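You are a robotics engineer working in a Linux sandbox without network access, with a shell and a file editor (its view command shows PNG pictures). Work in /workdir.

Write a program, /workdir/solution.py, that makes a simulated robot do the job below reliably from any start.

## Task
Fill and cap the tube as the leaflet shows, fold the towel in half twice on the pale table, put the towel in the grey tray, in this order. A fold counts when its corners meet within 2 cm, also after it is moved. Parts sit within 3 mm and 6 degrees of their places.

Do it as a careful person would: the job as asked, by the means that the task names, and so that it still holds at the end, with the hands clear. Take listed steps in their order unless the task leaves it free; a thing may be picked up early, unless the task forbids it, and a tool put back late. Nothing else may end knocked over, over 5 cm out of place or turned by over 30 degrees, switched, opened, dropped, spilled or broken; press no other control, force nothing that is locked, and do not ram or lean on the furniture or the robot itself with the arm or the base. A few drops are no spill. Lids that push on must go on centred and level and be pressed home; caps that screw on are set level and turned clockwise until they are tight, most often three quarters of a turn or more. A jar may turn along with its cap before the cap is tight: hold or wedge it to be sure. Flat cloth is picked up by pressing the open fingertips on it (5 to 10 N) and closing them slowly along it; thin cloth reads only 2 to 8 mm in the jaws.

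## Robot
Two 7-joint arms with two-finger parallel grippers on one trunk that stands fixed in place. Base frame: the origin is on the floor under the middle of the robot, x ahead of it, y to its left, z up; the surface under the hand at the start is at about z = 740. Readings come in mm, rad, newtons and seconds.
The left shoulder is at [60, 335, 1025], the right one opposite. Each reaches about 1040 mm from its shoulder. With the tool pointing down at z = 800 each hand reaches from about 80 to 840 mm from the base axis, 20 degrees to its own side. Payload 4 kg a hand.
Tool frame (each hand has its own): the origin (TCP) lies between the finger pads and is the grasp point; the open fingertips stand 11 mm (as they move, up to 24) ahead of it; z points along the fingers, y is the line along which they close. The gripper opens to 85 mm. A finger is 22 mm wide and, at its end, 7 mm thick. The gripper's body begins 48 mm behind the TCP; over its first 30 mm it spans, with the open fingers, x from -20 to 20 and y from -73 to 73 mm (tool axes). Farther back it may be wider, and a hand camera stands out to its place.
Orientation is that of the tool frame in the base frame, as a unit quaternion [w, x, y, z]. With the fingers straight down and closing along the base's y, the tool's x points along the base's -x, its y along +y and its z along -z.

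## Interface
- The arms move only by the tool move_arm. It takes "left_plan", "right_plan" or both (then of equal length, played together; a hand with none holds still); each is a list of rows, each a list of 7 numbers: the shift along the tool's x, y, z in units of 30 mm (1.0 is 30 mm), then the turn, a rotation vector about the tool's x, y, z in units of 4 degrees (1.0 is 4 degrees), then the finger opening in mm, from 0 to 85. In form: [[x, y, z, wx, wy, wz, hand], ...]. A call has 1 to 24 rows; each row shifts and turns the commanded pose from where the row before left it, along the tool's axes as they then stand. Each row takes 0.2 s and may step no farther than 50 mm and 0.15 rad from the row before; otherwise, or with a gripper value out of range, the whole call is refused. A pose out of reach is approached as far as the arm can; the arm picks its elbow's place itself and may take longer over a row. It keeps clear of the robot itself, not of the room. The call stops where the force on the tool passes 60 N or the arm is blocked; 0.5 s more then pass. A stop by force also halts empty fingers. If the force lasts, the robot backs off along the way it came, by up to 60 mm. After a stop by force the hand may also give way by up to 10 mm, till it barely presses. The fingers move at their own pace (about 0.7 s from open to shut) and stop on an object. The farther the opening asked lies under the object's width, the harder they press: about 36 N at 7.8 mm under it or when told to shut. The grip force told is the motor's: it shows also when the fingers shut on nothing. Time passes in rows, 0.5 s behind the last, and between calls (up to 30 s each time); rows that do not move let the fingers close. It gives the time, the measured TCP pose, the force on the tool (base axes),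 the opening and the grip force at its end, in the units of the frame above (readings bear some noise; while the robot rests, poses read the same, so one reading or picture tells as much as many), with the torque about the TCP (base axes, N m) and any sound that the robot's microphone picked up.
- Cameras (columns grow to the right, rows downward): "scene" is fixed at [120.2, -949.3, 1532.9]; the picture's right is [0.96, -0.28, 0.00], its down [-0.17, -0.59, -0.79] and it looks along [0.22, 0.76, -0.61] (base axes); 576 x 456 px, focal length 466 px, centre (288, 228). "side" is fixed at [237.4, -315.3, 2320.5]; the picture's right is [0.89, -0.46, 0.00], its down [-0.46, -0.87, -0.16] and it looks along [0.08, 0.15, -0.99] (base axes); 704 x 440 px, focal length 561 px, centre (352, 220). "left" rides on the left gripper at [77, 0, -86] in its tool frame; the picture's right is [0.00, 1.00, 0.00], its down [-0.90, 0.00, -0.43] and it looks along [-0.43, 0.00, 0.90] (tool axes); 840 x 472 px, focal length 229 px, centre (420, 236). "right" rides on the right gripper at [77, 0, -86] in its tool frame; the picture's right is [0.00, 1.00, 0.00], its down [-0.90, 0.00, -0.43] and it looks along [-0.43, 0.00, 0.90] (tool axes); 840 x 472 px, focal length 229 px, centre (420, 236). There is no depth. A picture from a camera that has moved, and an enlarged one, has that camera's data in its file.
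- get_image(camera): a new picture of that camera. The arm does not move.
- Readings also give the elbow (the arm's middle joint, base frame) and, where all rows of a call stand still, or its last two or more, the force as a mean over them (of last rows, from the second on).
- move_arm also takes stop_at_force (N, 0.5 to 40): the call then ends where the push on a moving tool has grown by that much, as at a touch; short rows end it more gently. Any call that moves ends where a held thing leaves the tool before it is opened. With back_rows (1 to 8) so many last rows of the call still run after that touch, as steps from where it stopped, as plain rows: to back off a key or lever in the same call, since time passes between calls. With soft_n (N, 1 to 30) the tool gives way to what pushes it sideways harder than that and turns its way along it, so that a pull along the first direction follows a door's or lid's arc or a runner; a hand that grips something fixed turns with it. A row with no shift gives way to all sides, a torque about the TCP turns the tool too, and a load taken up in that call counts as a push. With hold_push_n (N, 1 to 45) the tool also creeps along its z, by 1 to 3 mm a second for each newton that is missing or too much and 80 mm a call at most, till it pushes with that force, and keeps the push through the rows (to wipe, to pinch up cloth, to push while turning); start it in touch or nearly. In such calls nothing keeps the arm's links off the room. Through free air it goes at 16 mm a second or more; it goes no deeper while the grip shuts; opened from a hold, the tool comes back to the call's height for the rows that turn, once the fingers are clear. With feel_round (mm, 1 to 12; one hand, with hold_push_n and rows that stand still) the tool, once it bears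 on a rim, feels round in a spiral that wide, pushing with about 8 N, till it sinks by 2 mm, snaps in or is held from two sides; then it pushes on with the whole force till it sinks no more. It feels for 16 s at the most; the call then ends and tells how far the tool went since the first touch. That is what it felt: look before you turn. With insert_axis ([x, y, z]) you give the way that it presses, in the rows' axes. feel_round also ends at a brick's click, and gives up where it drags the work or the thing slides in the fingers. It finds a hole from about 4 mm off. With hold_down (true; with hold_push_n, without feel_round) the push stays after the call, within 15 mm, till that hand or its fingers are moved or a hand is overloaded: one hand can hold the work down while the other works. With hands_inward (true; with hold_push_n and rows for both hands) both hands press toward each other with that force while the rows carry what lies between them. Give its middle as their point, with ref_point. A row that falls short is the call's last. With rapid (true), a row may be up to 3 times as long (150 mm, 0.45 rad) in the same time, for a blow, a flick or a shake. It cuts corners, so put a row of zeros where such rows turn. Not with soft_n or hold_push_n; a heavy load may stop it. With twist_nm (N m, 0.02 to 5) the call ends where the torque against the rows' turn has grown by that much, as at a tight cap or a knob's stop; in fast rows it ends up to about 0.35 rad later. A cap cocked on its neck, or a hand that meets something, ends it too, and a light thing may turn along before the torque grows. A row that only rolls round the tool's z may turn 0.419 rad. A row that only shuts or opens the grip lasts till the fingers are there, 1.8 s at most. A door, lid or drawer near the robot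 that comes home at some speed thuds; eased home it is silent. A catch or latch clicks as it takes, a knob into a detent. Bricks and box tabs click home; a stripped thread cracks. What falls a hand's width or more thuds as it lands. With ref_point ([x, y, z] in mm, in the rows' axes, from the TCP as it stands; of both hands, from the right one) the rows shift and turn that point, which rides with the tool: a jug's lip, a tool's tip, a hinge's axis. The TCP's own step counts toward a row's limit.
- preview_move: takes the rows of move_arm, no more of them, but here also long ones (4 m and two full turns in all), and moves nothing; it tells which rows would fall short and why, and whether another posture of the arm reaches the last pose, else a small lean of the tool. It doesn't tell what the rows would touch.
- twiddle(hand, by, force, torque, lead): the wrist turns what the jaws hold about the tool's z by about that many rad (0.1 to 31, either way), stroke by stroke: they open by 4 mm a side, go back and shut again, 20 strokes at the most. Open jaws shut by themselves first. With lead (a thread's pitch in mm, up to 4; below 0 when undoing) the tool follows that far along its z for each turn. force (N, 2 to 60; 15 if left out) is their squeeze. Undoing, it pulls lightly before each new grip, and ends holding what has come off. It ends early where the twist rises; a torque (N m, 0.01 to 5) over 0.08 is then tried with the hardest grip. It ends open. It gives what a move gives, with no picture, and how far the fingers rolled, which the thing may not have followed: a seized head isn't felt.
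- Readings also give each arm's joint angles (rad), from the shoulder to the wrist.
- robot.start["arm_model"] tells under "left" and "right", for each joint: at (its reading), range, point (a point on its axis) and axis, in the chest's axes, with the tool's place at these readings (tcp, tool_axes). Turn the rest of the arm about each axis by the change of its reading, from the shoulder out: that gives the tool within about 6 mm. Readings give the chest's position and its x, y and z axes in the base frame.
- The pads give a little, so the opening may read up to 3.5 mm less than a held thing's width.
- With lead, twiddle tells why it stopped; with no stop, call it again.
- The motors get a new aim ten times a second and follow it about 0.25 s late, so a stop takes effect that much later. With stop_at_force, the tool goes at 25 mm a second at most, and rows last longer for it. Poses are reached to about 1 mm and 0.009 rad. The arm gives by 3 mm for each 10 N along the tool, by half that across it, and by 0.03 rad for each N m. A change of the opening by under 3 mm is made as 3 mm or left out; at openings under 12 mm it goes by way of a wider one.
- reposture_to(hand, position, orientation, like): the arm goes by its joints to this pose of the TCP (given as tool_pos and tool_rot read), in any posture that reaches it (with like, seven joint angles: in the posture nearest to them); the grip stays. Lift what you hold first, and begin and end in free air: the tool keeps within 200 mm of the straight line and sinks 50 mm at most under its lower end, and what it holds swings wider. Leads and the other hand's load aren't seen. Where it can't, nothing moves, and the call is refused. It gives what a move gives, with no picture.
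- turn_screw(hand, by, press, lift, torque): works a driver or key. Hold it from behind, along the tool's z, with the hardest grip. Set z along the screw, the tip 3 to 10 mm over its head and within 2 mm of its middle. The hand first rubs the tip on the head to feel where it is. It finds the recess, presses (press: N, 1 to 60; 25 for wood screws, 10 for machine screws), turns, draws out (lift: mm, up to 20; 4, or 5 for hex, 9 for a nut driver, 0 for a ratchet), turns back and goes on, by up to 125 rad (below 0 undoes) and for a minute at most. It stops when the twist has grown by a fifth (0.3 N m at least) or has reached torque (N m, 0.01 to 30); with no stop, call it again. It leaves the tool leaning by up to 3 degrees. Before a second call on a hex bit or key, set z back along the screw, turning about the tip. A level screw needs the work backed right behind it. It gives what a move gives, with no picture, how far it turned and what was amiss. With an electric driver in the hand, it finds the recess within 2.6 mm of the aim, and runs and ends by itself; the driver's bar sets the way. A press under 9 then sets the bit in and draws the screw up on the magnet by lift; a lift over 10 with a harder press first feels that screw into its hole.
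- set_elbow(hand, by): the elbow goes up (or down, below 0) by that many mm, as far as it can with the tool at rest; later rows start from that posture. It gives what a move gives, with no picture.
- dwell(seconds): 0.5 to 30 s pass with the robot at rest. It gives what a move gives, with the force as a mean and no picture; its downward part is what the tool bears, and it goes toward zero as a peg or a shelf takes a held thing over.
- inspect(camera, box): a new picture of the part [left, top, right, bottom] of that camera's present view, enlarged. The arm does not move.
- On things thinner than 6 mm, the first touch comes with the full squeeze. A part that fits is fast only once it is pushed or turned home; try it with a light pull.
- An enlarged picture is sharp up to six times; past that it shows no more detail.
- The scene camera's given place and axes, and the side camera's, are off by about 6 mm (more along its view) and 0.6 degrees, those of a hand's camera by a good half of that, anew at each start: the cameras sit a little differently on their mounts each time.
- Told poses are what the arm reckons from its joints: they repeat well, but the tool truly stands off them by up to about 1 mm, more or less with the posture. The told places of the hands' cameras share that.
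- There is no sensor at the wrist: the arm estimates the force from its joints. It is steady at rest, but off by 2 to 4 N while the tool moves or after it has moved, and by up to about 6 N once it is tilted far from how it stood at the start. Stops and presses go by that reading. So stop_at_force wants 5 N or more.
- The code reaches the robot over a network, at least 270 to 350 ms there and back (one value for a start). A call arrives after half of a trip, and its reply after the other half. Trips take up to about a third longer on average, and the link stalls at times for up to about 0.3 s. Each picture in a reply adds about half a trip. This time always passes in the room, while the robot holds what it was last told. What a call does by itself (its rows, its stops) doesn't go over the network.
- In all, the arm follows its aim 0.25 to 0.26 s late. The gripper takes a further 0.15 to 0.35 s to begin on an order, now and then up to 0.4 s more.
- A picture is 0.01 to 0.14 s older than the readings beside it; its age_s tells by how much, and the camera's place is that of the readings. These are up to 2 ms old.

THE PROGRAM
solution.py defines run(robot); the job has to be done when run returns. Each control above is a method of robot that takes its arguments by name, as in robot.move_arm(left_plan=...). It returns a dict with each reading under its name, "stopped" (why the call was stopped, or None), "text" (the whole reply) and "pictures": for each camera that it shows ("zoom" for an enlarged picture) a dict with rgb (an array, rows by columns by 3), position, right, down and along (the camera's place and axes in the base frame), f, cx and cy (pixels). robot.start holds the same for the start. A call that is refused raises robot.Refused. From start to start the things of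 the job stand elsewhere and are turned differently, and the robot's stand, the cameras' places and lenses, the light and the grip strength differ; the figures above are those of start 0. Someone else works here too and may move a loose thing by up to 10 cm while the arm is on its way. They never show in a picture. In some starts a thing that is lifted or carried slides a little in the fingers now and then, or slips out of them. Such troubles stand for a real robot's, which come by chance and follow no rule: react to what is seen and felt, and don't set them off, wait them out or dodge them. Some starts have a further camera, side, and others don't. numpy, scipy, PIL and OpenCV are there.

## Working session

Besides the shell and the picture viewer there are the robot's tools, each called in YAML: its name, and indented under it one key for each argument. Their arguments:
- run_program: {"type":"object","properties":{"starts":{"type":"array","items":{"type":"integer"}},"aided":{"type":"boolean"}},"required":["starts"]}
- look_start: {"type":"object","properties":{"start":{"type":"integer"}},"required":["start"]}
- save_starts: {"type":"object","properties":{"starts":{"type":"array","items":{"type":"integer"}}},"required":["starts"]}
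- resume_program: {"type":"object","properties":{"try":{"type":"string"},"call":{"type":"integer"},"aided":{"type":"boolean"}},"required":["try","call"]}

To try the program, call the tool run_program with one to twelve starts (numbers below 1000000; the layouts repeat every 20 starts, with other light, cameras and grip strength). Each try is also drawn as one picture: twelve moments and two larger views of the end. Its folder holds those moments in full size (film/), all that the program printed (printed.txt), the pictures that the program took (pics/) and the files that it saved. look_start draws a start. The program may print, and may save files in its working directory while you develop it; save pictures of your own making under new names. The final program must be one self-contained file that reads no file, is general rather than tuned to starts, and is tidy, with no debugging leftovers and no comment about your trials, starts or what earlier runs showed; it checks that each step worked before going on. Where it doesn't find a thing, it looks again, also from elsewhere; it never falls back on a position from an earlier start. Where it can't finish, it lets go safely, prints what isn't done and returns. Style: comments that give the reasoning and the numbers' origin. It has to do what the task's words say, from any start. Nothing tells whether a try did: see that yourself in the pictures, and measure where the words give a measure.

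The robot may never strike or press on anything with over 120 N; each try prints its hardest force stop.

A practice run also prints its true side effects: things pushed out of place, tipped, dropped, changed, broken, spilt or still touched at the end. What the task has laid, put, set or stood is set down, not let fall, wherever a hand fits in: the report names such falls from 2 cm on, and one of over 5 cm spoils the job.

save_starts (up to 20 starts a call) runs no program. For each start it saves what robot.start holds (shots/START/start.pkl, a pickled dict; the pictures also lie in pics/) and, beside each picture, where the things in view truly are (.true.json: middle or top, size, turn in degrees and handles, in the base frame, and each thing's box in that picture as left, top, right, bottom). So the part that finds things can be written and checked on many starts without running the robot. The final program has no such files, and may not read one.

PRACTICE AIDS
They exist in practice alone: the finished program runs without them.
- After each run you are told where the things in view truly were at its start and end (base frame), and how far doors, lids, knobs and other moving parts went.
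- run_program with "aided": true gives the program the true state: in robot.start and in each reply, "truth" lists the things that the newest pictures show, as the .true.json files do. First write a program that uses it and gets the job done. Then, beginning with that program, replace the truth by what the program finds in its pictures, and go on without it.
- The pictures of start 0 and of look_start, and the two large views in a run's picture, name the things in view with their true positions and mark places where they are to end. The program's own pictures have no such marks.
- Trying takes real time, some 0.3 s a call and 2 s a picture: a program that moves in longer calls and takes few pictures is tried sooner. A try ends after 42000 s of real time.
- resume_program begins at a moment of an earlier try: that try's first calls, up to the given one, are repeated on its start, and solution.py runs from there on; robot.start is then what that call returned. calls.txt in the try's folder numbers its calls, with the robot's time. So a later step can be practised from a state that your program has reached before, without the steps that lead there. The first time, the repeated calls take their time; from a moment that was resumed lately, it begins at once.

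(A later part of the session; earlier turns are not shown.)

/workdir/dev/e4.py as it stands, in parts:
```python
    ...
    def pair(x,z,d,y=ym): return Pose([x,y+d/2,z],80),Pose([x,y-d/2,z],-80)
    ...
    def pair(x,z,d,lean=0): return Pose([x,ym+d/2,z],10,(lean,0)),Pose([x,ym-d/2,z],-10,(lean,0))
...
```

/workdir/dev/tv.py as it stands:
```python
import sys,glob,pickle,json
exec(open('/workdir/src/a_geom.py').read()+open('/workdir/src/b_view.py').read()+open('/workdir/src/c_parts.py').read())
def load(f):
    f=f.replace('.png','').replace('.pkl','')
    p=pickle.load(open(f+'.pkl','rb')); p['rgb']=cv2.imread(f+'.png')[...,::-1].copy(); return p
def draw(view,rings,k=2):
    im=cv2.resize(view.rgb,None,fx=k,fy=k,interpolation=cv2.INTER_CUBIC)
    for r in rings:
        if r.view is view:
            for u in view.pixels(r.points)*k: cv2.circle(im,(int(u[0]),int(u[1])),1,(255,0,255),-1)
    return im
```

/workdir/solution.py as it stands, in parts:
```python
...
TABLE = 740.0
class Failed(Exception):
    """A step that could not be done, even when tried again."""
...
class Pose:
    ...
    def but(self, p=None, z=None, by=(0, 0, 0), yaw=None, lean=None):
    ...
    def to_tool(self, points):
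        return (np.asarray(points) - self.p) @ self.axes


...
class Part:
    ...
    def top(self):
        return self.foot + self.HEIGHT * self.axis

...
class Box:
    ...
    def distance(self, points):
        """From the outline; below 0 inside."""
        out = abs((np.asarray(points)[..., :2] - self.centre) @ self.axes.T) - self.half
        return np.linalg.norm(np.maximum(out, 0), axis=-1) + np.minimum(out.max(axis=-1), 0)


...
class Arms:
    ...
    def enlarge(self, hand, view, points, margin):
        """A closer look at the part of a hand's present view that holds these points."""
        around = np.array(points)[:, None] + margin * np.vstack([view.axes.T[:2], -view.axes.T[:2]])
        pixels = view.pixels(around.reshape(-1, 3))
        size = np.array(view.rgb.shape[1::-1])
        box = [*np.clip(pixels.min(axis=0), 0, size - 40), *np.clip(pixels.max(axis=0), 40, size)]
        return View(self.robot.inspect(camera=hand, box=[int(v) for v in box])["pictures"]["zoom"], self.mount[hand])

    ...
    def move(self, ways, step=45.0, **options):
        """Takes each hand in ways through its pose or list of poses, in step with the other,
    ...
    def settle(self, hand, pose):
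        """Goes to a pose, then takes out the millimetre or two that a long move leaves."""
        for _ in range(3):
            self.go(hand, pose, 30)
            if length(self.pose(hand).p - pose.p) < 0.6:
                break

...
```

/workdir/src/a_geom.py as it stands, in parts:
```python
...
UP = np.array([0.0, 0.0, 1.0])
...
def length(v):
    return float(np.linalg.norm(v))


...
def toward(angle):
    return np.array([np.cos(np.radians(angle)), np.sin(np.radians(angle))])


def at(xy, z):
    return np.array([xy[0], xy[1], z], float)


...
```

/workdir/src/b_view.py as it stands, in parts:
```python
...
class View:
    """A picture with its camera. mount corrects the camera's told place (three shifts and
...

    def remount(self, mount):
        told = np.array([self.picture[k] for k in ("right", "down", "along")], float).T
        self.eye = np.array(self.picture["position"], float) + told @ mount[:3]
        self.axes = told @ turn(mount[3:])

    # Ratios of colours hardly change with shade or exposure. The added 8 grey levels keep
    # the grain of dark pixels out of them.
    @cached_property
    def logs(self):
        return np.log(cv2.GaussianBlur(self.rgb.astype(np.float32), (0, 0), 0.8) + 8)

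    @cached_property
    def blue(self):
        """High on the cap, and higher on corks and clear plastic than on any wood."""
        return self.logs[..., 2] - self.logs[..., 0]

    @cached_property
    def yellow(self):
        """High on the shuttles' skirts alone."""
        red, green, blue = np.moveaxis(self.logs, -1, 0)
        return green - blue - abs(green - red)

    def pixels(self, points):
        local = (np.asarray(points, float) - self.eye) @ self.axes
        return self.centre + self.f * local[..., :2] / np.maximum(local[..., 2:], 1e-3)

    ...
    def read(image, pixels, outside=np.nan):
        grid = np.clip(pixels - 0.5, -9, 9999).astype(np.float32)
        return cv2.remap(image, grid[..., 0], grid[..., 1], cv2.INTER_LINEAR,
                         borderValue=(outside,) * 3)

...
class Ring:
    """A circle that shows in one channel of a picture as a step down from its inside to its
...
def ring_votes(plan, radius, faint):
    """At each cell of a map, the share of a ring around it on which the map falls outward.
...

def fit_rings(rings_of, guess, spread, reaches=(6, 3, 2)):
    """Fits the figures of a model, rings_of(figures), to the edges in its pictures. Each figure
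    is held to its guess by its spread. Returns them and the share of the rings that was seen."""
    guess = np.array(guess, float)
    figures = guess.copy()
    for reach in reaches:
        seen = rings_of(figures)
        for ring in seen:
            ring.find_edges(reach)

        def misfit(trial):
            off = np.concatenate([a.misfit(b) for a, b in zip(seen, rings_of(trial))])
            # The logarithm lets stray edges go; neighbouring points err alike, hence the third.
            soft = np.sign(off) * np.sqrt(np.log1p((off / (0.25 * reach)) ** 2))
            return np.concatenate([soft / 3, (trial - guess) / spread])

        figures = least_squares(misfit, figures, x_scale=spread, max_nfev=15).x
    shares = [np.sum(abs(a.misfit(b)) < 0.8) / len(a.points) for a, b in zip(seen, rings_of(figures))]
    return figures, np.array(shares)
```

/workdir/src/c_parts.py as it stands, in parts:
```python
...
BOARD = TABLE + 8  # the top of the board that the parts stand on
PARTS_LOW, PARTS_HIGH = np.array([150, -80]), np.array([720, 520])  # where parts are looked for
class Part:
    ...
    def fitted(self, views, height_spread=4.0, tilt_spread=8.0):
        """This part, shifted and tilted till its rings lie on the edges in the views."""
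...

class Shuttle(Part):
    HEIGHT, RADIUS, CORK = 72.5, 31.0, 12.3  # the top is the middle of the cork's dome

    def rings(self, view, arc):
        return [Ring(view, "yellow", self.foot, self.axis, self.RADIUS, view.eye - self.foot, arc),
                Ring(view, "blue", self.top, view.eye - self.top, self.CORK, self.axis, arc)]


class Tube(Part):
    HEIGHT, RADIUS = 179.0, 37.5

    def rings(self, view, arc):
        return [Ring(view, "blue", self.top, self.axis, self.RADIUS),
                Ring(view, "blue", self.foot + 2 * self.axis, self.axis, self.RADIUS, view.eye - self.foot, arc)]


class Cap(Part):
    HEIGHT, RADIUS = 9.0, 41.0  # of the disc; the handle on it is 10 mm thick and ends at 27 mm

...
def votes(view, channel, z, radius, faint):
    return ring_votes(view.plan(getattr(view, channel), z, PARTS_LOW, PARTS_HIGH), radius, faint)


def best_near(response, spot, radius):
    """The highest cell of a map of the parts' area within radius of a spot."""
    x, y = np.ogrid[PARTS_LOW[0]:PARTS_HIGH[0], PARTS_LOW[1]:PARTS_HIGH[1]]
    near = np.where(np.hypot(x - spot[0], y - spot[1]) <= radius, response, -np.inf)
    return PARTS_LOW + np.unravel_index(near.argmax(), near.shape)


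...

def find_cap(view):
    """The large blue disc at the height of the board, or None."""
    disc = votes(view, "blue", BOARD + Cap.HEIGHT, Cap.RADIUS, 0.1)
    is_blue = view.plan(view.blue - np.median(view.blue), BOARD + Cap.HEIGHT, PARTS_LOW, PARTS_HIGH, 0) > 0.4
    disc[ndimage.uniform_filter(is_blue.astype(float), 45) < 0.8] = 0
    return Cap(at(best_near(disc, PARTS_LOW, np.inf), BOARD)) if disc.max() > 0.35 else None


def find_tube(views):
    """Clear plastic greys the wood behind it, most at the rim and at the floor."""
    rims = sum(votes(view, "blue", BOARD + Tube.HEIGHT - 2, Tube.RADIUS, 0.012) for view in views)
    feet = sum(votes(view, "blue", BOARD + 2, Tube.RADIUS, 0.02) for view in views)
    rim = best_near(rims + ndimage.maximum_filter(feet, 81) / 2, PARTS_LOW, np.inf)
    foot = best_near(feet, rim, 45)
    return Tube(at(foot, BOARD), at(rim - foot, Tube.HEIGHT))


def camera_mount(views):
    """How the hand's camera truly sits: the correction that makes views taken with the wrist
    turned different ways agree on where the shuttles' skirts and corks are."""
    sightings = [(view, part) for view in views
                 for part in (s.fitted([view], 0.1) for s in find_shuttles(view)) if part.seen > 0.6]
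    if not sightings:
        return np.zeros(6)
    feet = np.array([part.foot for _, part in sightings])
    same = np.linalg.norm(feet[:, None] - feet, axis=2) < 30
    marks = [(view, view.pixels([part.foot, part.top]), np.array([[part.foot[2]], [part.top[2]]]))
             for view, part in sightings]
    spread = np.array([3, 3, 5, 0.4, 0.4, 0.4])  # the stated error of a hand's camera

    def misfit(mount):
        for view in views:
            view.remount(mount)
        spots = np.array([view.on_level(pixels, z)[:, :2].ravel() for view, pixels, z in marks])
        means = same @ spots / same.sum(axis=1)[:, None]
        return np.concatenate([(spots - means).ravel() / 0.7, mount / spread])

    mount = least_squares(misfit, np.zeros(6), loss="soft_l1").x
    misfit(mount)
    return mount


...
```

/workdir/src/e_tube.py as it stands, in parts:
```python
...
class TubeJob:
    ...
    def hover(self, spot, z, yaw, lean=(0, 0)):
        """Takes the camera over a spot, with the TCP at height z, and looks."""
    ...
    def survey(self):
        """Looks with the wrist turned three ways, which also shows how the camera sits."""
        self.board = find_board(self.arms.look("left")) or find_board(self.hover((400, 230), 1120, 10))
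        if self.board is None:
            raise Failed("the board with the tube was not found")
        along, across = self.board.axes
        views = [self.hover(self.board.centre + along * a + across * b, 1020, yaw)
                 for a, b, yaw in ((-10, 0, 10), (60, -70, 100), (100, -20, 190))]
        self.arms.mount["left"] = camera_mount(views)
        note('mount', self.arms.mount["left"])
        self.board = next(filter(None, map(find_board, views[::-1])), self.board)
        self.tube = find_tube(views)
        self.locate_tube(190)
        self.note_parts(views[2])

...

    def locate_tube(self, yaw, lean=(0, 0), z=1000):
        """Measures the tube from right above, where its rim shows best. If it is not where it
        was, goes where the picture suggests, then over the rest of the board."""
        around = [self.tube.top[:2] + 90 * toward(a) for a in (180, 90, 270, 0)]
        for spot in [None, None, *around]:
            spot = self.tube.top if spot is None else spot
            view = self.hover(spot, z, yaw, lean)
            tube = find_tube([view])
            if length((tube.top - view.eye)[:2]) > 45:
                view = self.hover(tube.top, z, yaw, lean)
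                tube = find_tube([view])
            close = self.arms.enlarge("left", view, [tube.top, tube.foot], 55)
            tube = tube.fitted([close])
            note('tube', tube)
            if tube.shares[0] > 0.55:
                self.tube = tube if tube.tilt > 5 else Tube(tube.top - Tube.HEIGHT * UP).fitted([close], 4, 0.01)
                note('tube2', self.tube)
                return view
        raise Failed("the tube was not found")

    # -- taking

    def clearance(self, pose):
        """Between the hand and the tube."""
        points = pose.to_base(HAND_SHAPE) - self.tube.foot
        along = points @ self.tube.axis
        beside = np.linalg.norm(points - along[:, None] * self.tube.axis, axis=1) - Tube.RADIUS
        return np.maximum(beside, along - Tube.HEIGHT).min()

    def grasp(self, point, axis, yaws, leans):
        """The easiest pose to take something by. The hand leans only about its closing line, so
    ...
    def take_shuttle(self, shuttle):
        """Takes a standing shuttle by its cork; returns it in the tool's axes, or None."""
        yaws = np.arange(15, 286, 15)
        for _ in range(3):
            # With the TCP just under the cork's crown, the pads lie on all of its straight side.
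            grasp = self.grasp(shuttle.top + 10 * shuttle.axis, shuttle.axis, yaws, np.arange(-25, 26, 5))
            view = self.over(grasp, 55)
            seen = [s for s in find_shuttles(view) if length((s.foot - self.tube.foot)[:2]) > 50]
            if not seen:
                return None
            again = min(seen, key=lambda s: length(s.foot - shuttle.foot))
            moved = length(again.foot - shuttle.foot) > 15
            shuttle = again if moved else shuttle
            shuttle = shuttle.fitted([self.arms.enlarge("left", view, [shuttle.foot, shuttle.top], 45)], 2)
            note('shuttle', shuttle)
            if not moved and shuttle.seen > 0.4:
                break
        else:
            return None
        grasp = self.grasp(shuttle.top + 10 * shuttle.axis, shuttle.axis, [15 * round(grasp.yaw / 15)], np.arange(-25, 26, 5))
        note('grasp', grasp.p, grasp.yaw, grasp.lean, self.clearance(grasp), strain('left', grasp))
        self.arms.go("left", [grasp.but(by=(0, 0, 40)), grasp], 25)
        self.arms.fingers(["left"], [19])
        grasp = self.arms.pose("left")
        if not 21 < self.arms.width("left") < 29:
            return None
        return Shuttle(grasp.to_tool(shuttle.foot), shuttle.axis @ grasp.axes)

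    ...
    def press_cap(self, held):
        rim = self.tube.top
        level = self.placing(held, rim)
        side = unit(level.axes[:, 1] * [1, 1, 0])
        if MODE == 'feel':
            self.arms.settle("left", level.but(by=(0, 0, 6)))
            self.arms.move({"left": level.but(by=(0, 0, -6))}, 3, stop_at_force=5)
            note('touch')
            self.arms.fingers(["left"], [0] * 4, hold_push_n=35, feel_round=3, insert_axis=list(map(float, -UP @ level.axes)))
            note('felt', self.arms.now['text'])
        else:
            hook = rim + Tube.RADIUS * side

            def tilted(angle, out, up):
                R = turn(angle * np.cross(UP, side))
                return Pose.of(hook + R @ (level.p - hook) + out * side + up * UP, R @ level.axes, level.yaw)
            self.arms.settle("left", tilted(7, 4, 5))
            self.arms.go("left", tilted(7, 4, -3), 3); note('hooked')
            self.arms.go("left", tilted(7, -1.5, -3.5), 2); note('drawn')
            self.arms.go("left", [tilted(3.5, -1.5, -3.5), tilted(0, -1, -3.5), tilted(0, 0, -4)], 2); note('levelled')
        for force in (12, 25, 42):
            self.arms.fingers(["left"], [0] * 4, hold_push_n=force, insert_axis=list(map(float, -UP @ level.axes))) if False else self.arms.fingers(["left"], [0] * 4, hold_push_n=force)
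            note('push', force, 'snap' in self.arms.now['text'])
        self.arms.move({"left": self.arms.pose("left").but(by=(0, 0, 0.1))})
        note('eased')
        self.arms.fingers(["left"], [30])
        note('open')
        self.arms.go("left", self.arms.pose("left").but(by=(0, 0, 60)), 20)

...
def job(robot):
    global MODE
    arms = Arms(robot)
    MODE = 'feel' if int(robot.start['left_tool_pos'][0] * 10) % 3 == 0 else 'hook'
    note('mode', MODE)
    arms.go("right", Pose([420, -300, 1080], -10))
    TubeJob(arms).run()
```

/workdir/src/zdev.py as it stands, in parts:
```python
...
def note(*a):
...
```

View /workdir/view/a.png

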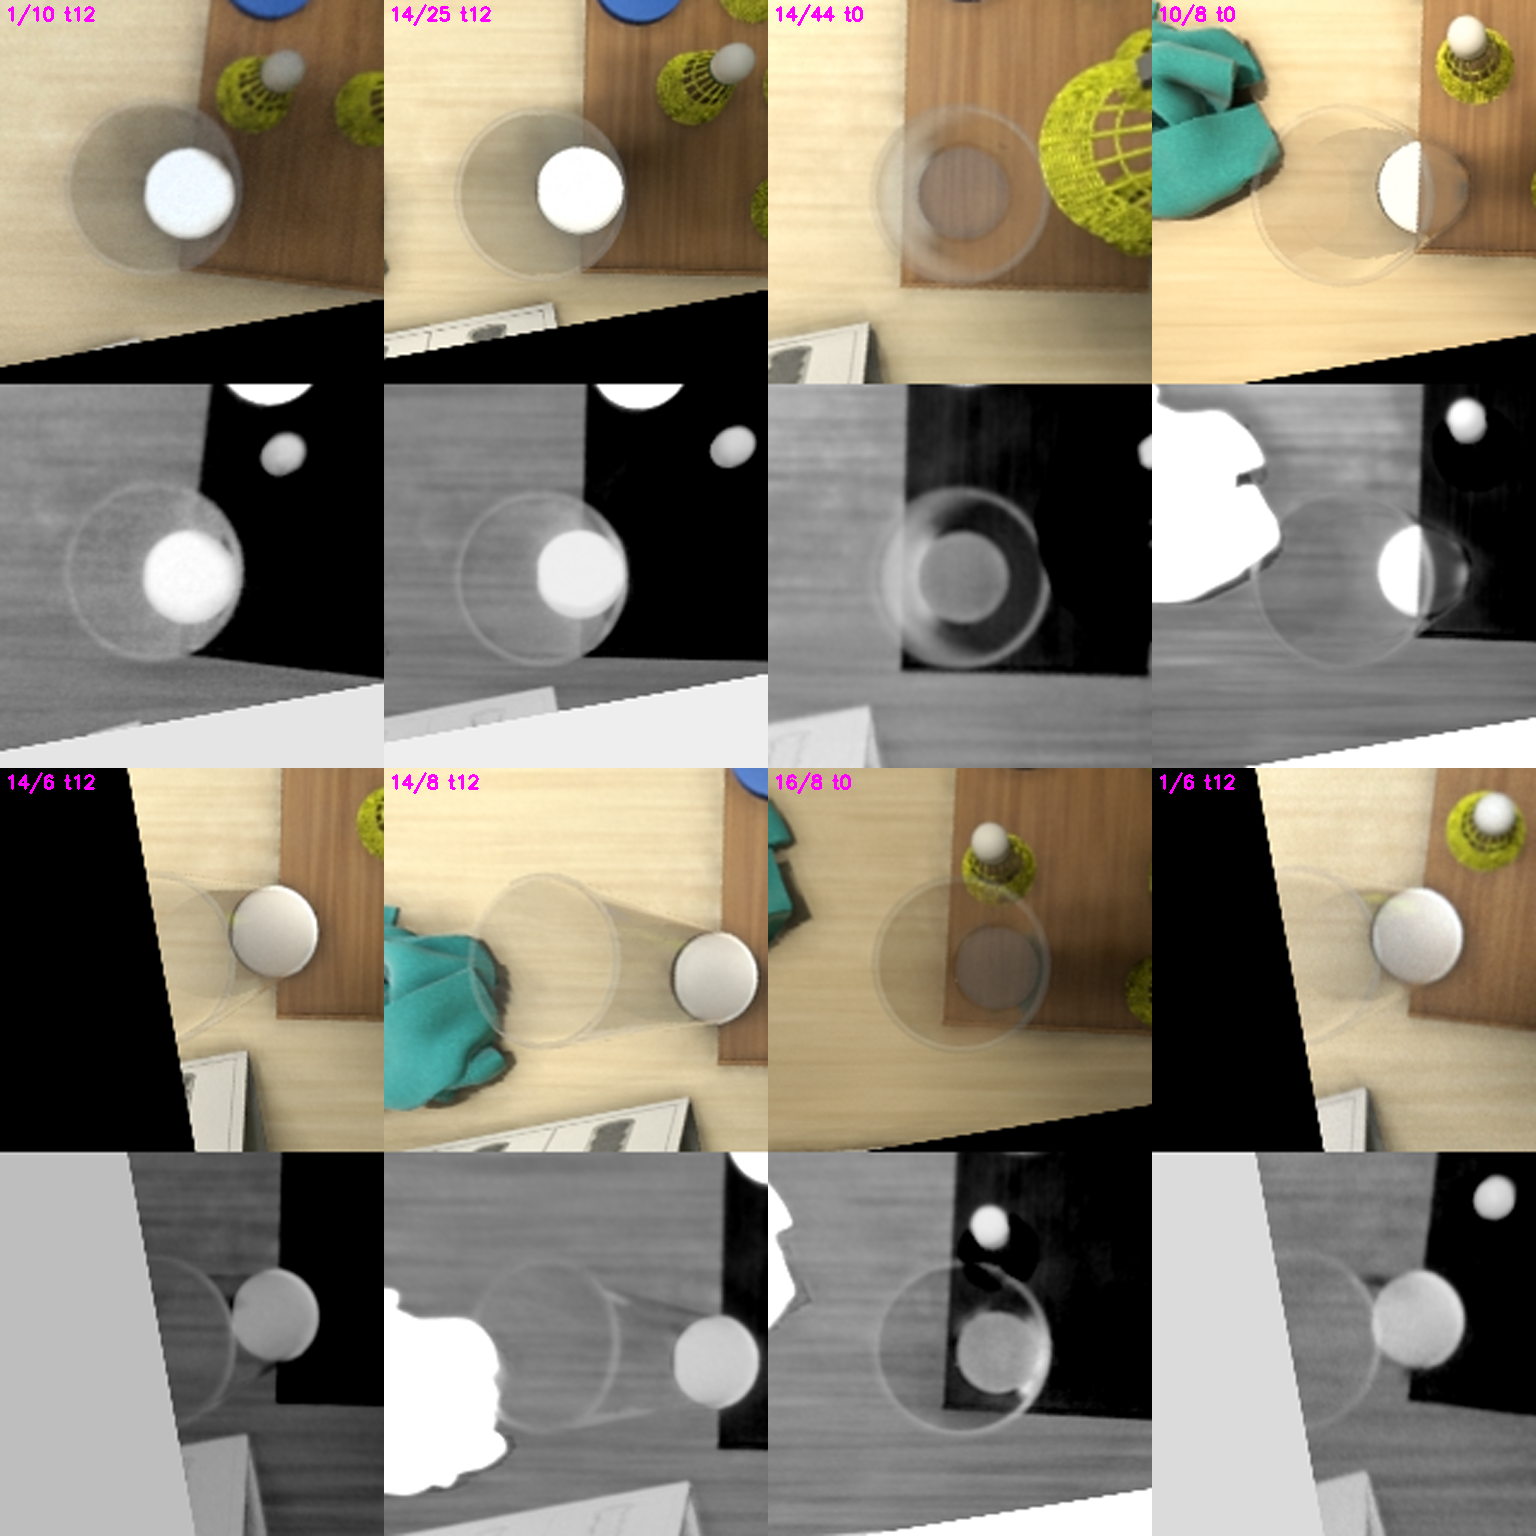

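```bash
cd /workdir; cat > dev/q5.py <<'EOF'
exec(open('/workdir/dev/tv.py').read())
import re
def mount(d):
    r=re.search(r'mount \[(.*)\]',open(d+'log.txt').read()); return np.array(r.group(1).split(),float) if r else np.zeros(6)
def shifted(plan,by):
    return cv2.warpAffine(plan,np.float32([[1,0,-by[1]],[0,1,-by[0]]]),plan.shape[::-1],borderValue=0)
def ridge_votes(plan,radius,faint,gap,sig,tol):
    plan=cv2.GaussianBlur(np.nan_to_num(plan,nan=9),(0,0),sig)
    total=0
    for a in np.arange(0,180,7.5):
        u=toward(a)
        along=(plan+shifted(plan,2*toward(a+90))+shifted(plan,2*toward(a-90)))/3
        crest=np.clip((along-np.maximum(shifted(along,gap*u),shifted(along,-gap*u))-0.002)/faint,0,1)
        crest=np.maximum(shifted(crest,tol*u),shifted(crest,-tol*u))
        total=total+shifted(crest,radius*u)+shifted(crest,-radius*u)
    return total/48
D=[]
for d in sorted(glob.glob('/workdir/runs/010_start*/')):
    m=mount(d)
    for f in sorted(glob.glob(d+'[0-9]*_left.png'))[:22]:
        v=View(load(f),m); t=[t for t in v.picture['truth'] if t['name']=='clear tube']
        if not t or t[0]['tilt']>20: continue
        c=np.array(t[0]['centre'])[:2]-([0,19] if t[0]['tilt']>8 else [0,0]); dist=length(c-v.eye[:2])
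        u=v.pixels(at(c,925))
        if v.eye[2]<1050 or dist>200 or not(40<u[1]<400): continue
        plan=v.plan(v.blue,BOARD+2,PARTS_LOW,PARTS_HIGH)
        feet=ring_votes(plan,36.5,0.03)
        rb=v.plan(v.logs[...,2]-v.logs[...,1],BOARD+2,PARTS_LOW,PARTS_HIGH,0)
        feet[ndimage.uniform_filter(np.nan_to_num(rb),31)>0.15]=0
        D.append((v,c,dist,f,feet))
x,y=np.ogrid[PARTS_LOW[0]:PARTS_HIGH[0],PARTS_LOW[1]:PARTS_HIGH[1]]
for P in((36.3,0.015,4,0.8,1),(36.3,0.015,3,0.8,1)):
  R=[]
  for v,c,dist,f,feet in D:
        rims=ridge_votes(v.plan(v.blue,BOARD+177,PARTS_LOW,PARTS_HIGH),*P)
        both=rims+np.maximum(ndimage.maximum_filter(feet,9),ndimage.maximum_filter(feet,81)-0.1)/2
        dd=np.hypot(x-c[0],y-c[1]); near=dd<10; far=dd>25
        R.append((dist,rims[near].max(),rims[far].max(),both[near].max(),both[dd>60].max(),f[14:]))
  print(P)
  for a,b in((0,15),(15,40),(40,80),(80,130),(130,200)):
    S=np.array([r[1:5] for r in R if a<=r[0]<b]); print('  ',a,b,len(S),'rim',np.percentile(S[:,0],[0,50]).round(2),'false',np.percentile(S[:,1],[50,100]).round(2),'wins',(S[:,0]>S[:,1]).mean().round(2),'both',np.percentile(S[:,2],[0,50]).round(2),'false',np.percentile(S[:,3],[50,100]).round(2),'wins',(S[:,2]>S[:,3]).mean().round(2))
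for r in R:
    if r[0]<130 and r[3]<r[4]+.1: print(np.round(r[:5],2),r[5:])
EOF
time python3 dev/q5.py
```

```text
(36.3, 0.015, 4, 0.8, 1)
   0 15 33 rim [0.49 0.89] false [0.48 0.6 ] wins 1.0 both [0.78 1.12] false [0.61 0.74] wins 1.0
   15 40 8 rim [0.56 0.73] false [0.49 0.55] wins 1.0 both [0.84 1.08] false [0.6  0.74] wins 1.0
   40 80 15 rim [0.35 0.6 ] false [0.44 0.54] wins 0.93 both [0.7  0.95] false [0.59 0.75] wins 1.0
   80 130 21 rim [0.41 0.64] false [0.46 0.51] wins 0.9 both [0.49 0.94] false [0.56 0.7 ] wins 0.95
   130 200 10 rim [0.41 0.68] false [0.46 0.54] wins 0.9 both [0.7  0.98] false [0.56 0.73] wins 1.0
(36.3, 0.015, 3, 0.8, 1)
   0 15 33 rim [0.48 0.9 ] false [0.41 0.51] wins 1.0 both [0.78 1.13] false [0.54 0.7 ] wins 1.0
   15 40 8 rim [0.53 0.69] false [0.42 0.52] wins 1.0 both [0.84 1.03] false [0.55 0.7 ] wins 1.0
   40 80 15 rim [0.34 0.59] false [0.37 0.48] wins 1.0 both [0.69 0.89] false [0.54 0.69] wins 1.0
   80 130 21 rim [0.3  0.62] false [0.4  0.45] wins 0.95 both [0.45 0.91] false [0.49 0.63] wins 0.95
   130 200 10 rim [0.26 0.51] false [0.39 0.42] wins 0.8 both [0.5  0.85] false [0.48 0.62] wins 1.0
[56.96  0.6   0.47  0.78  0.69] ('010_start0/047_left.png',)
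[89.68  0.38  0.42  0.45  0.53] ('010_start16/081_left.png',)
real	0m50.077s
user	1m9.275s
sys	0m8.892s
```

```bash
cd /workdir; python3 - <<'EOF'
import re
p='src/b_view.py'; s=open(p).read()
s=s.replace('''    def pixels(self, points):''','''    @cached_property
    def green(self):
        """High on the towel and on the band under each cork."""
        return self.logs[..., 1] - np.maximum(self.logs[..., 0], self.logs[..., 2])

    def pixels(self, points):''')
s=s.replace('''def fit_rings(''','''def line_votes(plan, radius, faint):
    """The same for a thin bright ring: the share of it that stands above the map 3 mm to
    either side. The edge of a solid thing earns nothing."""
    def shifted(image, by):
        return cv2.warpAffine(image, np.float32([[1, 0, -by[1]], [0, 1, -by[0]]]), image.shape[::-1])

    plan = cv2.GaussianBlur(np.nan_to_num(plan, nan=9), (0, 0), 0.8)
    total = 0
    for angle in np.arange(0, 180, 7.5):
        out, along = toward(angle), toward(angle + 90)
        line = (plan + shifted(plan, 2 * along) + shifted(plan, -2 * along)) / 3
        crest = np.clip((line - np.maximum(shifted(line, 3 * out), shifted(line, -3 * out)) - 0.002) / faint, 0, 1)
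        crest = np.maximum(shifted(crest, out), shifted(crest, -out))  # a millimetre of leeway
        total = total + shifted(crest, radius * out) + shifted(crest, -radius * out)
    return total / 48


def fit_rings(''')
open(p,'w').write(s)

p='src/c_parts.py'; s=open(p).read()
a=s.index('def find_tube('); b=s.index('def camera_mount(')
s=s[:a]+'''def find_tube(views):
    """Clear plastic greys the wood behind it, most along the rim and at the floor. Returns the
    likeliest tube and its score: things that are no tube reach 0.7 at the most."""
    scores = []
    for view in views:
        feet = votes(view, "blue", BOARD + 2, Tube.RADIUS - 1, 0.03)
        feet[is_cap(view)] = 0
        rims = line_votes(view.plan(view.blue, BOARD + Tube.HEIGHT - 2, PARTS_LOW, PARTS_HIGH), Tube.RADIUS - 1.2, 0.015)
        # The floor lies under the rim, or up to 40 mm aside if the tube leans.
        scores.append((rims + np.maximum(ndimage.maximum_filter(feet, 9), ndimage.maximum_filter(feet, 81) - 0.1) / 2, feet))
    score, feet = max(scores, key=lambda pair: pair[0].max())
    rim = best_near(score, PARTS_LOW, np.inf)
    foot = best_near(feet, rim, 45)
    foot = foot if feet[tuple(foot - PARTS_LOW)] > 0.4 else rim
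    return Tube(at(foot, BOARD), at(rim - foot, Tube.HEIGHT)), score.max()


'''+s[b:]
a=s.index('def find_cap('); b=s.index('def find_tube(')
s=s[:a]+'''def is_cap(view):
    """The cells of the map that lie well inside a patch of the cap's strong blue."""
    blue = np.minimum(view.blue - np.median(view.blue) - 0.4, view.logs[..., 2] - view.logs[..., 1] - 0.05)
    return ndimage.uniform_filter((view.plan(blue, BOARD + Cap.HEIGHT, PARTS_LOW, PARTS_HIGH, 0) > 0) * 1.0, 41) > 0.8


def find_cap(view):
    """The large blue disc at the height of the board, or None."""
    disc = votes(view, "blue", BOARD + Cap.HEIGHT, Cap.RADIUS, 0.1) * is_cap(view)
    return Cap(at(best_near(disc, PARTS_LOW, np.inf), BOARD)) if disc.max() > 0.35 else None


'''+s[b:]
open(p,'w').write(s)
EOF
cat > dev/q8.py <<'EOF'
exec(open('/workdir/dev/tv.py').read())
import re
def mount(d):
    r=re.search(r'mount \[(.*)\]',open(d+'log.txt').read()); return np.array(r.group(1).split(),float) if r else np.zeros(6)
for d in sorted(glob.glob('/workdir/runs/010_start*/')):
    m=mount(d); fs=sorted(glob.glob(d+'[0-9]*_left.png'))
    V=[View(load(f),m) for f in fs[1:4]]
    T={t['name']:t for v in V for t in v.picture['truth']}
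    t,s=find_tube(V); c=find_cap(V[2])
    print(d[-9:],round(s,2),(t.foot+89.5*t.axis-T['clear tube']['centre']).round(1),round(t.tilt,1),T['clear tube']['tilt'], c and (c.foot-T['pull cap']['centre']).round(0), [np.median((v.logs[...,2]-v.logs[...,1])[int(u[1])-3:int(u[1])+3,int(u[0])-3:int(u[0])+3]).round(2) for v in V[1:] for u in [v.pixels(T['pull cap']['centre'])]])
EOF
python3 dev/q8.py; python3 - <<'EOF'
exec(open('/workdir/dev/tv.py').read())
o=[]
for s in range(20):
    st=pickle.load(open(f'/workdir/shots/{s}/start.pkl','rb')); v=View(st['pictures']['left'])
    T=json.load(open(f'/workdir/shots/{s}/pics/000_left.true.json')); T=T if isinstance(T,list) else T.get('things',T)
    t=[t for t in T if t['name']=='pull cap']
    if not t: continue
    u=v.pixels(t[0]['centre']); c=find_cap(v)
    o.append((s,float(np.median((v.logs[...,2]-v.logs[...,1])[max(0,int(u[1])-3):int(u[1])+3,int(u[0])-3:int(u[0])+3]).round(2)),bool(c)))
print(o)
EOF
```

```text
0_start0/ 1.33 [-1.5 -1.   0.5] 1.0 0 [  1.   2. -13.] [np.float32(0.48), np.float32(0.45)]
0_start1/ 0.82 [-0.9 -2.   0.2] 13.0 12 [ -2.  -1. -13.] [np.float32(0.52), np.float32(0.52)]
_start10/ 1.02 [ 0.  -2.5  0.5] 0.3 0 [  1.   1. -13.] [np.float32(0.36), np.float32(0.37)]
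_start14/ 0.84 [0.  1.9 0.4] 12.3 12 [  0.   1. -13.] [np.float32(0.55), np.float32(0.52)]
_start16/ 1.37 [ 0.5 -1.   0.5] 0.3 0 [  4.   1. -13.] [np.float32(0.46), np.float32(0.43)]
0_start2/ 1.36 [ 0.5 -1.   0.5] 1.2 0 [  1.   2. -11.] [np.float32(0.5), np.float32(0.46)]
0_start4/ 1.26 [1.  0.  0.5] 0.0 0 [ -1.   1. -13.] [np.float32(0.37), np.float32(0.38)]
0_start7/ 1.25 [ 1.5 -0.   0.5] 0.7 0 [  2.   3. -12.] [np.float32(0.31), np.float32(0.35)]
[(0, 0.25999999046325684, True), (1, 0.4399999976158142, True), (2, 0.23999999463558197, True), (3, 0.3499999940395355, True), (4, 0.27000001072883606, True), (5, 0.36000001430511475, True), (6, 0.3400000035762787, True), (7, 0.25999999046325684, True), (8, 0.2199999988079071, True), (9, 0.27000001072883606, True), (10, 0.25, True), (11, 0.23999999463558197, True), (12, 0.23999999463558197, True), (13, 0.27000001072883606, True), (14, 0.3799999952316284, True), (15, 0.28999999165534973, True), (16, 0.3499999940395355, True), (17, 0.25, True), (18, 0.28999999165534973, True), (19, 0.28999999165534973, True)]
```

```bash
cd /workdir; grep -h -E " (shuttle|inhand|inserted) " runs/010_start*/log.txt | cut -c1-200 | head -50
```

```text
#14 t21 shuttle [403.8 161.6 792. ] t0.2 seen[1. 1.] ERR [ 0.8 -1.4  2. ] t0
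#22 t31 inhand [457.  225.7 998.3] t0.2 seen[0.9 0.8] ERR [ 1.  -1.3 -1.7] t0
#26 t37 inhand [502.6 200.9 990.4] t1.4 seen[0.9 0.7] ERR [ 0.6 -0.1 -2.6] t0
#33 t47 inserted 1 tcp[503.6, 200.1, 976.7] F[0.2, 1.4, 0.3] w33.2 tube[503 201 837] t0 pr[ -1   1 794] t0
#36 t50 shuttle [462.6 305.  791.1] t0.2 seen[1.  0.9] ERR [ 0.6 -1.   1.1] t0
#44 t60 inhand [ 446.2  217.3 1002.9] t2.1 seen[0.9 1. ] ERR [ 2.2 -0.7  0.9] t1
#48 t66 inhand [502.7 200.8 992.3] t0.9 seen[1.  0.7] ERR [ 1.7 -0.2  1.3] t2
#55 t78 inserted 2 tcp[482.3, 198.9, 976.5] F[-0.5, 0.6, 0.2] w33.5 tube[384 225 785] t90
#58 t80 shuttle [372.3 291.4 789.7] t0.9 seen[0.9 1. ] ERR [-0.7  0.4 -0.3] t0
#57 t85 shuttle [387.6 178.7 792.5] t1.9 seen[0.8 0.9] ERR [-0.4 -1.3  2.5] t0
#31 t41 shuttle [373.7 187.2 793. ] t0.9 seen[1. 1.] ERR [0.7 0.2 3. ] t0
#39 t51 inhand [ 424.1  119.8 1008.1] t5.9 seen[1.  0.4] ERR [4.1 2.8 4.1] t1
#44 t58 inhand [472.9 146.6 996.2] t1.1 seen[1.  0.5] ERR [2.9 2.6 5.2] t5
#49 t66 inserted 1 tcp[468.2, 141.3, 981.0] F[0.2, -2.3, -0.5] w32.8 tube[473 146 837] t0 pr[  2   1 794] t0
#52 t70 shuttle [476.2 263.8 796.4] t0.5 seen[1. 1.] ERR [ 2.2 -1.2  6.4] t0
#39 t54 shuttle [360.  234.2 793.2] t0.0 seen[1. 1.] ERR [ 1.  -0.8  3.2] t0
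#47 t63 inhand [434.6 246.1 997.6] t2.4 seen[0.7 1. ] ERR [ 0.6  1.1 -3.4] t0
#50 t67 inhand [450.9 181.4 997.9] t2.0 seen[1.  0.8] ERR [ 0.9 -0.6  0.9] t2
#57 t78 inserted 1 tcp[449.6, 184.0, 978.1] F[-1.2, 0.9, -0.9] w32.8 tube[450 185 837] t0 pr[ -1   2 794] t0
#60 t82 shuttle [465.8 318.4 792.1] t0.2 seen[1. 1.] ERR [0.8 0.4 2.1] t0
#70 t93 inhand [ 345.3  221.4 1004.8] t4.1 seen[1.  0.6] ERR [-0.7  1.4  3.8] t1
#75 t100 inhand [455.3 183.3 989.3] t9.4 seen[0.9 0.6] ERR [ 4.3 -0.7 -0.7] t4
#82 t111 inserted 2 tcp[442.2, 186.9, 977.6] F[-0.9, 0.1, -1.2] w33.2 tube[446 187 837] t0 pr[  1   1 821] t2 pr[  1   1 794] t0
#85 t114 shuttle [356.7 329.6 789.5] t0.6 seen[0.8 1. ] ERR [ 0.7  0.6 -0.5] t0
#95 t126 inhand [ 348.7  222.2 1007.5] t3.8 seen[1.  0.7] ERR [3.7 0.2 2.5] t1
#100 t133 inhand [445.4 185.9 992.6] t1.2 seen[0.9 0.6] ERR [ 3.4 -0.1  2.6] t3
#105 t141 inserted 3 tcp[442.5, 186.5, 978.2] F[0.2, -0.7, 0.1] w32.8 tube[446 187 837] t0 pr[ -1   2 847] t6 pr[  0   1 821] t3 pr[  0   1 794] t0
#108 t144 shuttle [270.4 288.8 792.9] t0.5 seen[1. 1.] ERR [ 1.4 -0.2  2.9] t0
#14 t21 shuttle [422.7 127.1 792.9] t0.2 seen[1.  0.9] ERR [ 3.7 -0.9  2.9] t0
#24 t32 inhand [ 450.3  173.4 1001.6] t1.1 seen[0.8 0.6] ERR [ 3.3 -1.6  2.6] t0
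#29 t38 inhand [506.5 128.  991.8] t1.1 seen[0.8 0.5] ERR [ 3.5 -1.   1.8] t1
#36 t49 inserted 1 tcp[506.5, 125.1, 976.1] F[-1.0, -0.9, -1.3] w33.2 tube[504 127 837] t0 pr[  0   2 794] t0
#39 t51 shuttle [524.3 268.  791.1] t0.3 seen[1. 1.] ERR [ 2.3 -0.   1.1] t0
#47 t60 inhand [ 437.1  166.8 1000.5] t6.3 seen[1.  0.5] ERR [-0.9  0.8  0.5] t1
#52 t67 inhand [504.  127.2 990.9] t2.0 seen[1.  0.5] ERR [-2.   1.2 -0.1] t6
#58 t76 inserted 2 tcp[513.7, 120.8, 976.3] F[0.8, -0.7, -1.2] w32.9 tube[505 127 837] t0 pr[  1   2 821] t1 pr[  0   2 794] t0
#61 t79 shuttle [428.4 294.6 786.9] t11.7 seen[1. 1.] ERR [ 1.4 -0.4 -0.1] t12
```

```bash
cd /workdir; python3 - <<'EOF'
p='src/c_parts.py'; s=open(p).read()
a=s.index('class Shuttle(Part):'); b=s.index('class Tube(Part):')
s=s[:a]+'''class Shuttle(Part):
    HEIGHT, RADIUS, CORK = 71.8, 31.7, 12.6  # the top is the middle of the cork's dome

    def rings(self, view, arc):
        return [Ring(view, "yellow", self.foot, self.axis, self.RADIUS, view.eye - self.foot, arc),
                Ring(view, "blue", self.top, view.eye - self.top, self.CORK, self.axis, arc)]


class HeldShuttle(Shuttle):
    """Between the pads the cork is hidden and dark; the lower edge of its band still shows."""

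    def rings(self, view, arc):
        side = view.eye - self.foot
        return [Ring(view, "yellow", self.foot, self.axis, self.RADIUS, side, arc),
                Ring(view, "green", self.foot + 58.8 * self.axis, self.axis, 13.3, side, 55)]


'''+s[b:]
open(p,'w').write(s)
EOF
cat > dev/q6.py <<'EOF'
exec(open('/workdir/dev/tv.py').read())
import re
for kind in('shuttle','inhand'):
  for s in (0,1,10,14,16):
    d=f'/workdir/runs/010_start{s}/'; log=open(d+'log.txt').read()
    m=np.array(re.search(r'mount \[(.*)\]',log).group(1).split(),float)
    for n in re.findall(r'#(\d+) t\d+ '+kind,log)[:6]:
        v=View(load(d+'%03d_leftz'%int(n)),m); S=[t for t in v.picture['truth'] if 'prac' in t['name']]; tcp=np.array(v.picture['state']['left_tool_pos'])
        t=min(S,key=lambda t:length(t['centre']-tcp+[0,0,50 if kind=='inhand' else 110]))
        if t['tilt']>8: continue
        foot=np.array(t['centre'])-42.5*UP+np.random.randn(3)*1.5
        p=(HeldShuttle if kind=='inhand' else Shuttle)(foot).fitted([v])
        print(s,kind,n,(p.foot+42.5*p.axis-t['centre']).round(1),round(p.tilt,1),t['tilt'],p.shares.round(1))
EOF
python3 dev/q6.py
```

```text
0 shuttle 14 [-0.3 -1.  -1.2] 0.2 0 [1. 1.]
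0 shuttle 36 [-0.2 -0.9 -0.9] 0.2 0 [1.  0.9]
0 shuttle 58 [-1.8  0.3 -2.4] 0.8 0 [0.9 1. ]
1 shuttle 57 [-1.1 -1.6  4.5] 0.5 0 [1. 1.]
10 shuttle 31 [0.6 0.2 3.2] 0.2 0 [1. 1.]
10 shuttle 52 [1.  0.4 2.2] 0.3 0 [1. 1.]
14 shuttle 39 [ 0.7 -0.2  1.6] 0.2 0 [1. 1.]
14 shuttle 60 [-0.   0.7  0.2] 0.1 0 [1. 1.]
14 shuttle 85 [ 0.5  0.4 -0.2] 0.5 0 [1. 1.]
14 shuttle 108 [0.4 0.2 1.1] 0.5 0 [1. 1.]
16 shuttle 14 [ 3.  -0.9  0.7] 0.4 0 [1. 1.]
16 shuttle 39 [ 1.2  0.6 -0.8] 0.4 0 [1. 1.]
0 inhand 22 [ 1.9 -0.1 -0.3] 2.0 0 [0.9 0.8]
0 inhand 26 [ 0.3 -0.2 -1.9] 0.6 0 [1. 1.]
0 inhand 44 [-0.3  0.  -1.1] 0.7 1 [0.9 0.8]
0 inhand 48 [-0.4  0.2 -2. ] 2.3 2 [1. 1.]
10 inhand 39 [-0.2 -0.5  0.8] 0.3 1 [1.  0.8]
10 inhand 44 [-0.3 -0.4  0.6] 6.1 5 [1.  0.9]
14 inhand 47 [ 0.6 -0.2  0.8] 0.2 0 [0.8 0.9]
14 inhand 50 [0.6 0.3 0.3] 1.9 2 [1. 1.]
14 inhand 70 [-0.4  1.2 -0.1] 1.1 1 [1. 1.]
14 inhand 75 [0.  1.4 0.5] 3.0 4 [1. 1.]
14 inhand 95 [-0.6  1.2 -1.6] 1.6 1 [1. 1.]
14 inhand 100 [ 0.3  1.4 -0.6] 4.1 3 [0.9 1. ]
16 inhand 24 [ 2.3 -0.8  0.8] 0.4 0 [0.8 1. ]
16 inhand 29 [ 2.1 -0.9 -0.9] 1.2 1 [0.8 1. ]
16 inhand 47 [-0.1  0.3 -2.5] 1.8 1 [1. 1.]
16 inhand 52 [-0.5  0.1 -2.9] 4.6 6 [1. 1.]
```

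```bash
cd /workdir; python3 - <<'EOF'
p='src/e_tube.py'; s=open(p).read()
s=s.replace("self.tube = find_tube(views)\n","self.tube = find_tube(views)[0]\n")
a=s.index('    def locate_tube('); b=s.index('    # -- taking')
s=s[:a]+'''    def measure_tube(self, view, guess):
        """The tube near a guess, from an enlarged picture; None unless most of its rim shows."""
        close = self.arms.enlarge("left", view, [guess.top, guess.foot], 55)
        tube = guess.fitted([close])
        if tube.tilt < 5 or tube.shares[1] < 0.3 and guess.tilt < 5:
            # Upright, it stands on the board as long as its middle is over it.
            ground = BOARD if self.board.distance(tube.top) < 0 else TABLE
            tube = Tube(at(tube.top, ground)).fitted([close], 1, 0.01)
        note('tube', tube)
        return tube if tube.shares[0] > 0.6 else None

    def locate_tube(self, yaw, lean=(0, 0), z=1000):
        """Measures the tube from right above, where its rim shows best. If it is not where it
        was, goes where the picture suggests, then round about."""
        last = self.tube
        for spot in [last.top[:2]] + [last.top[:2] + 80 * toward(a) for a in (180, 90, 270, 0)]:
            view = self.hover(spot, z, yaw, lean)
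            tube = self.measure_tube(view, last) if length(spot - last.top[:2]) < 1 else None
            if tube is None:
                guess, score = find_tube([view])
                note('search', guess, score)
                if score > 0.62:
                    view = self.hover(guess.top, z, yaw, lean)
                    guess, score = find_tube([view])
                    tube = self.measure_tube(view, guess) if score > 0.72 else None
            if tube:
                self.tube = tube
                return view
        raise Failed("the tube was not found")

'''+s[b:]
s=s.replace("return Shuttle(grasp.to_tool(shuttle.foot), shuttle.axis @ grasp.axes)","return HeldShuttle(grasp.to_tool(shuttle.foot), shuttle.axis @ grasp.axes)")
s=s.replace("    MODE = 'feel' if int(robot.start['left_tool_pos'][0] * 10) % 3 == 0 else 'hook'","    MODE = ('feel','hook','hook','straight')[int(robot.start['left_tool_pos'][0] * 10) % 4]")
s=s.replace('''        else:
            hook = rim''','''        elif MODE == 'straight':
            self.arms.settle("left", level.but(by=(0, 0, 6)))
            self.arms.move({"left": level.but(by=(0, 0, -6))}, 3, stop_at_force=5)
            note('touch')
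        else:
            hook = rim''')
open(p,'w').write(s)
EOF
cat src/[a-e]_*.py src/zdev.py > solution.py; python3 - <<'EOF'
import pickle
for s in range(20):
    st=pickle.load(open(f'/workdir/shots/{s}/start.pkl','rb')); print(s,('feel','hook','hook','straight')[int(st['left_tool_pos'][0]*10)%4],end='; ')
EOF
```

```text
0 hook; 1 hook; 2 hook; 3 hook; 4 hook; 5 hook; 6 hook; 7 hook; 8 feel; 9 hook; 10 hook; 11 hook; 12 feel; 13 feel; 14 hook; 15 feel; 16 hook; 17 feel; 18 straight; 19 straight; 
```

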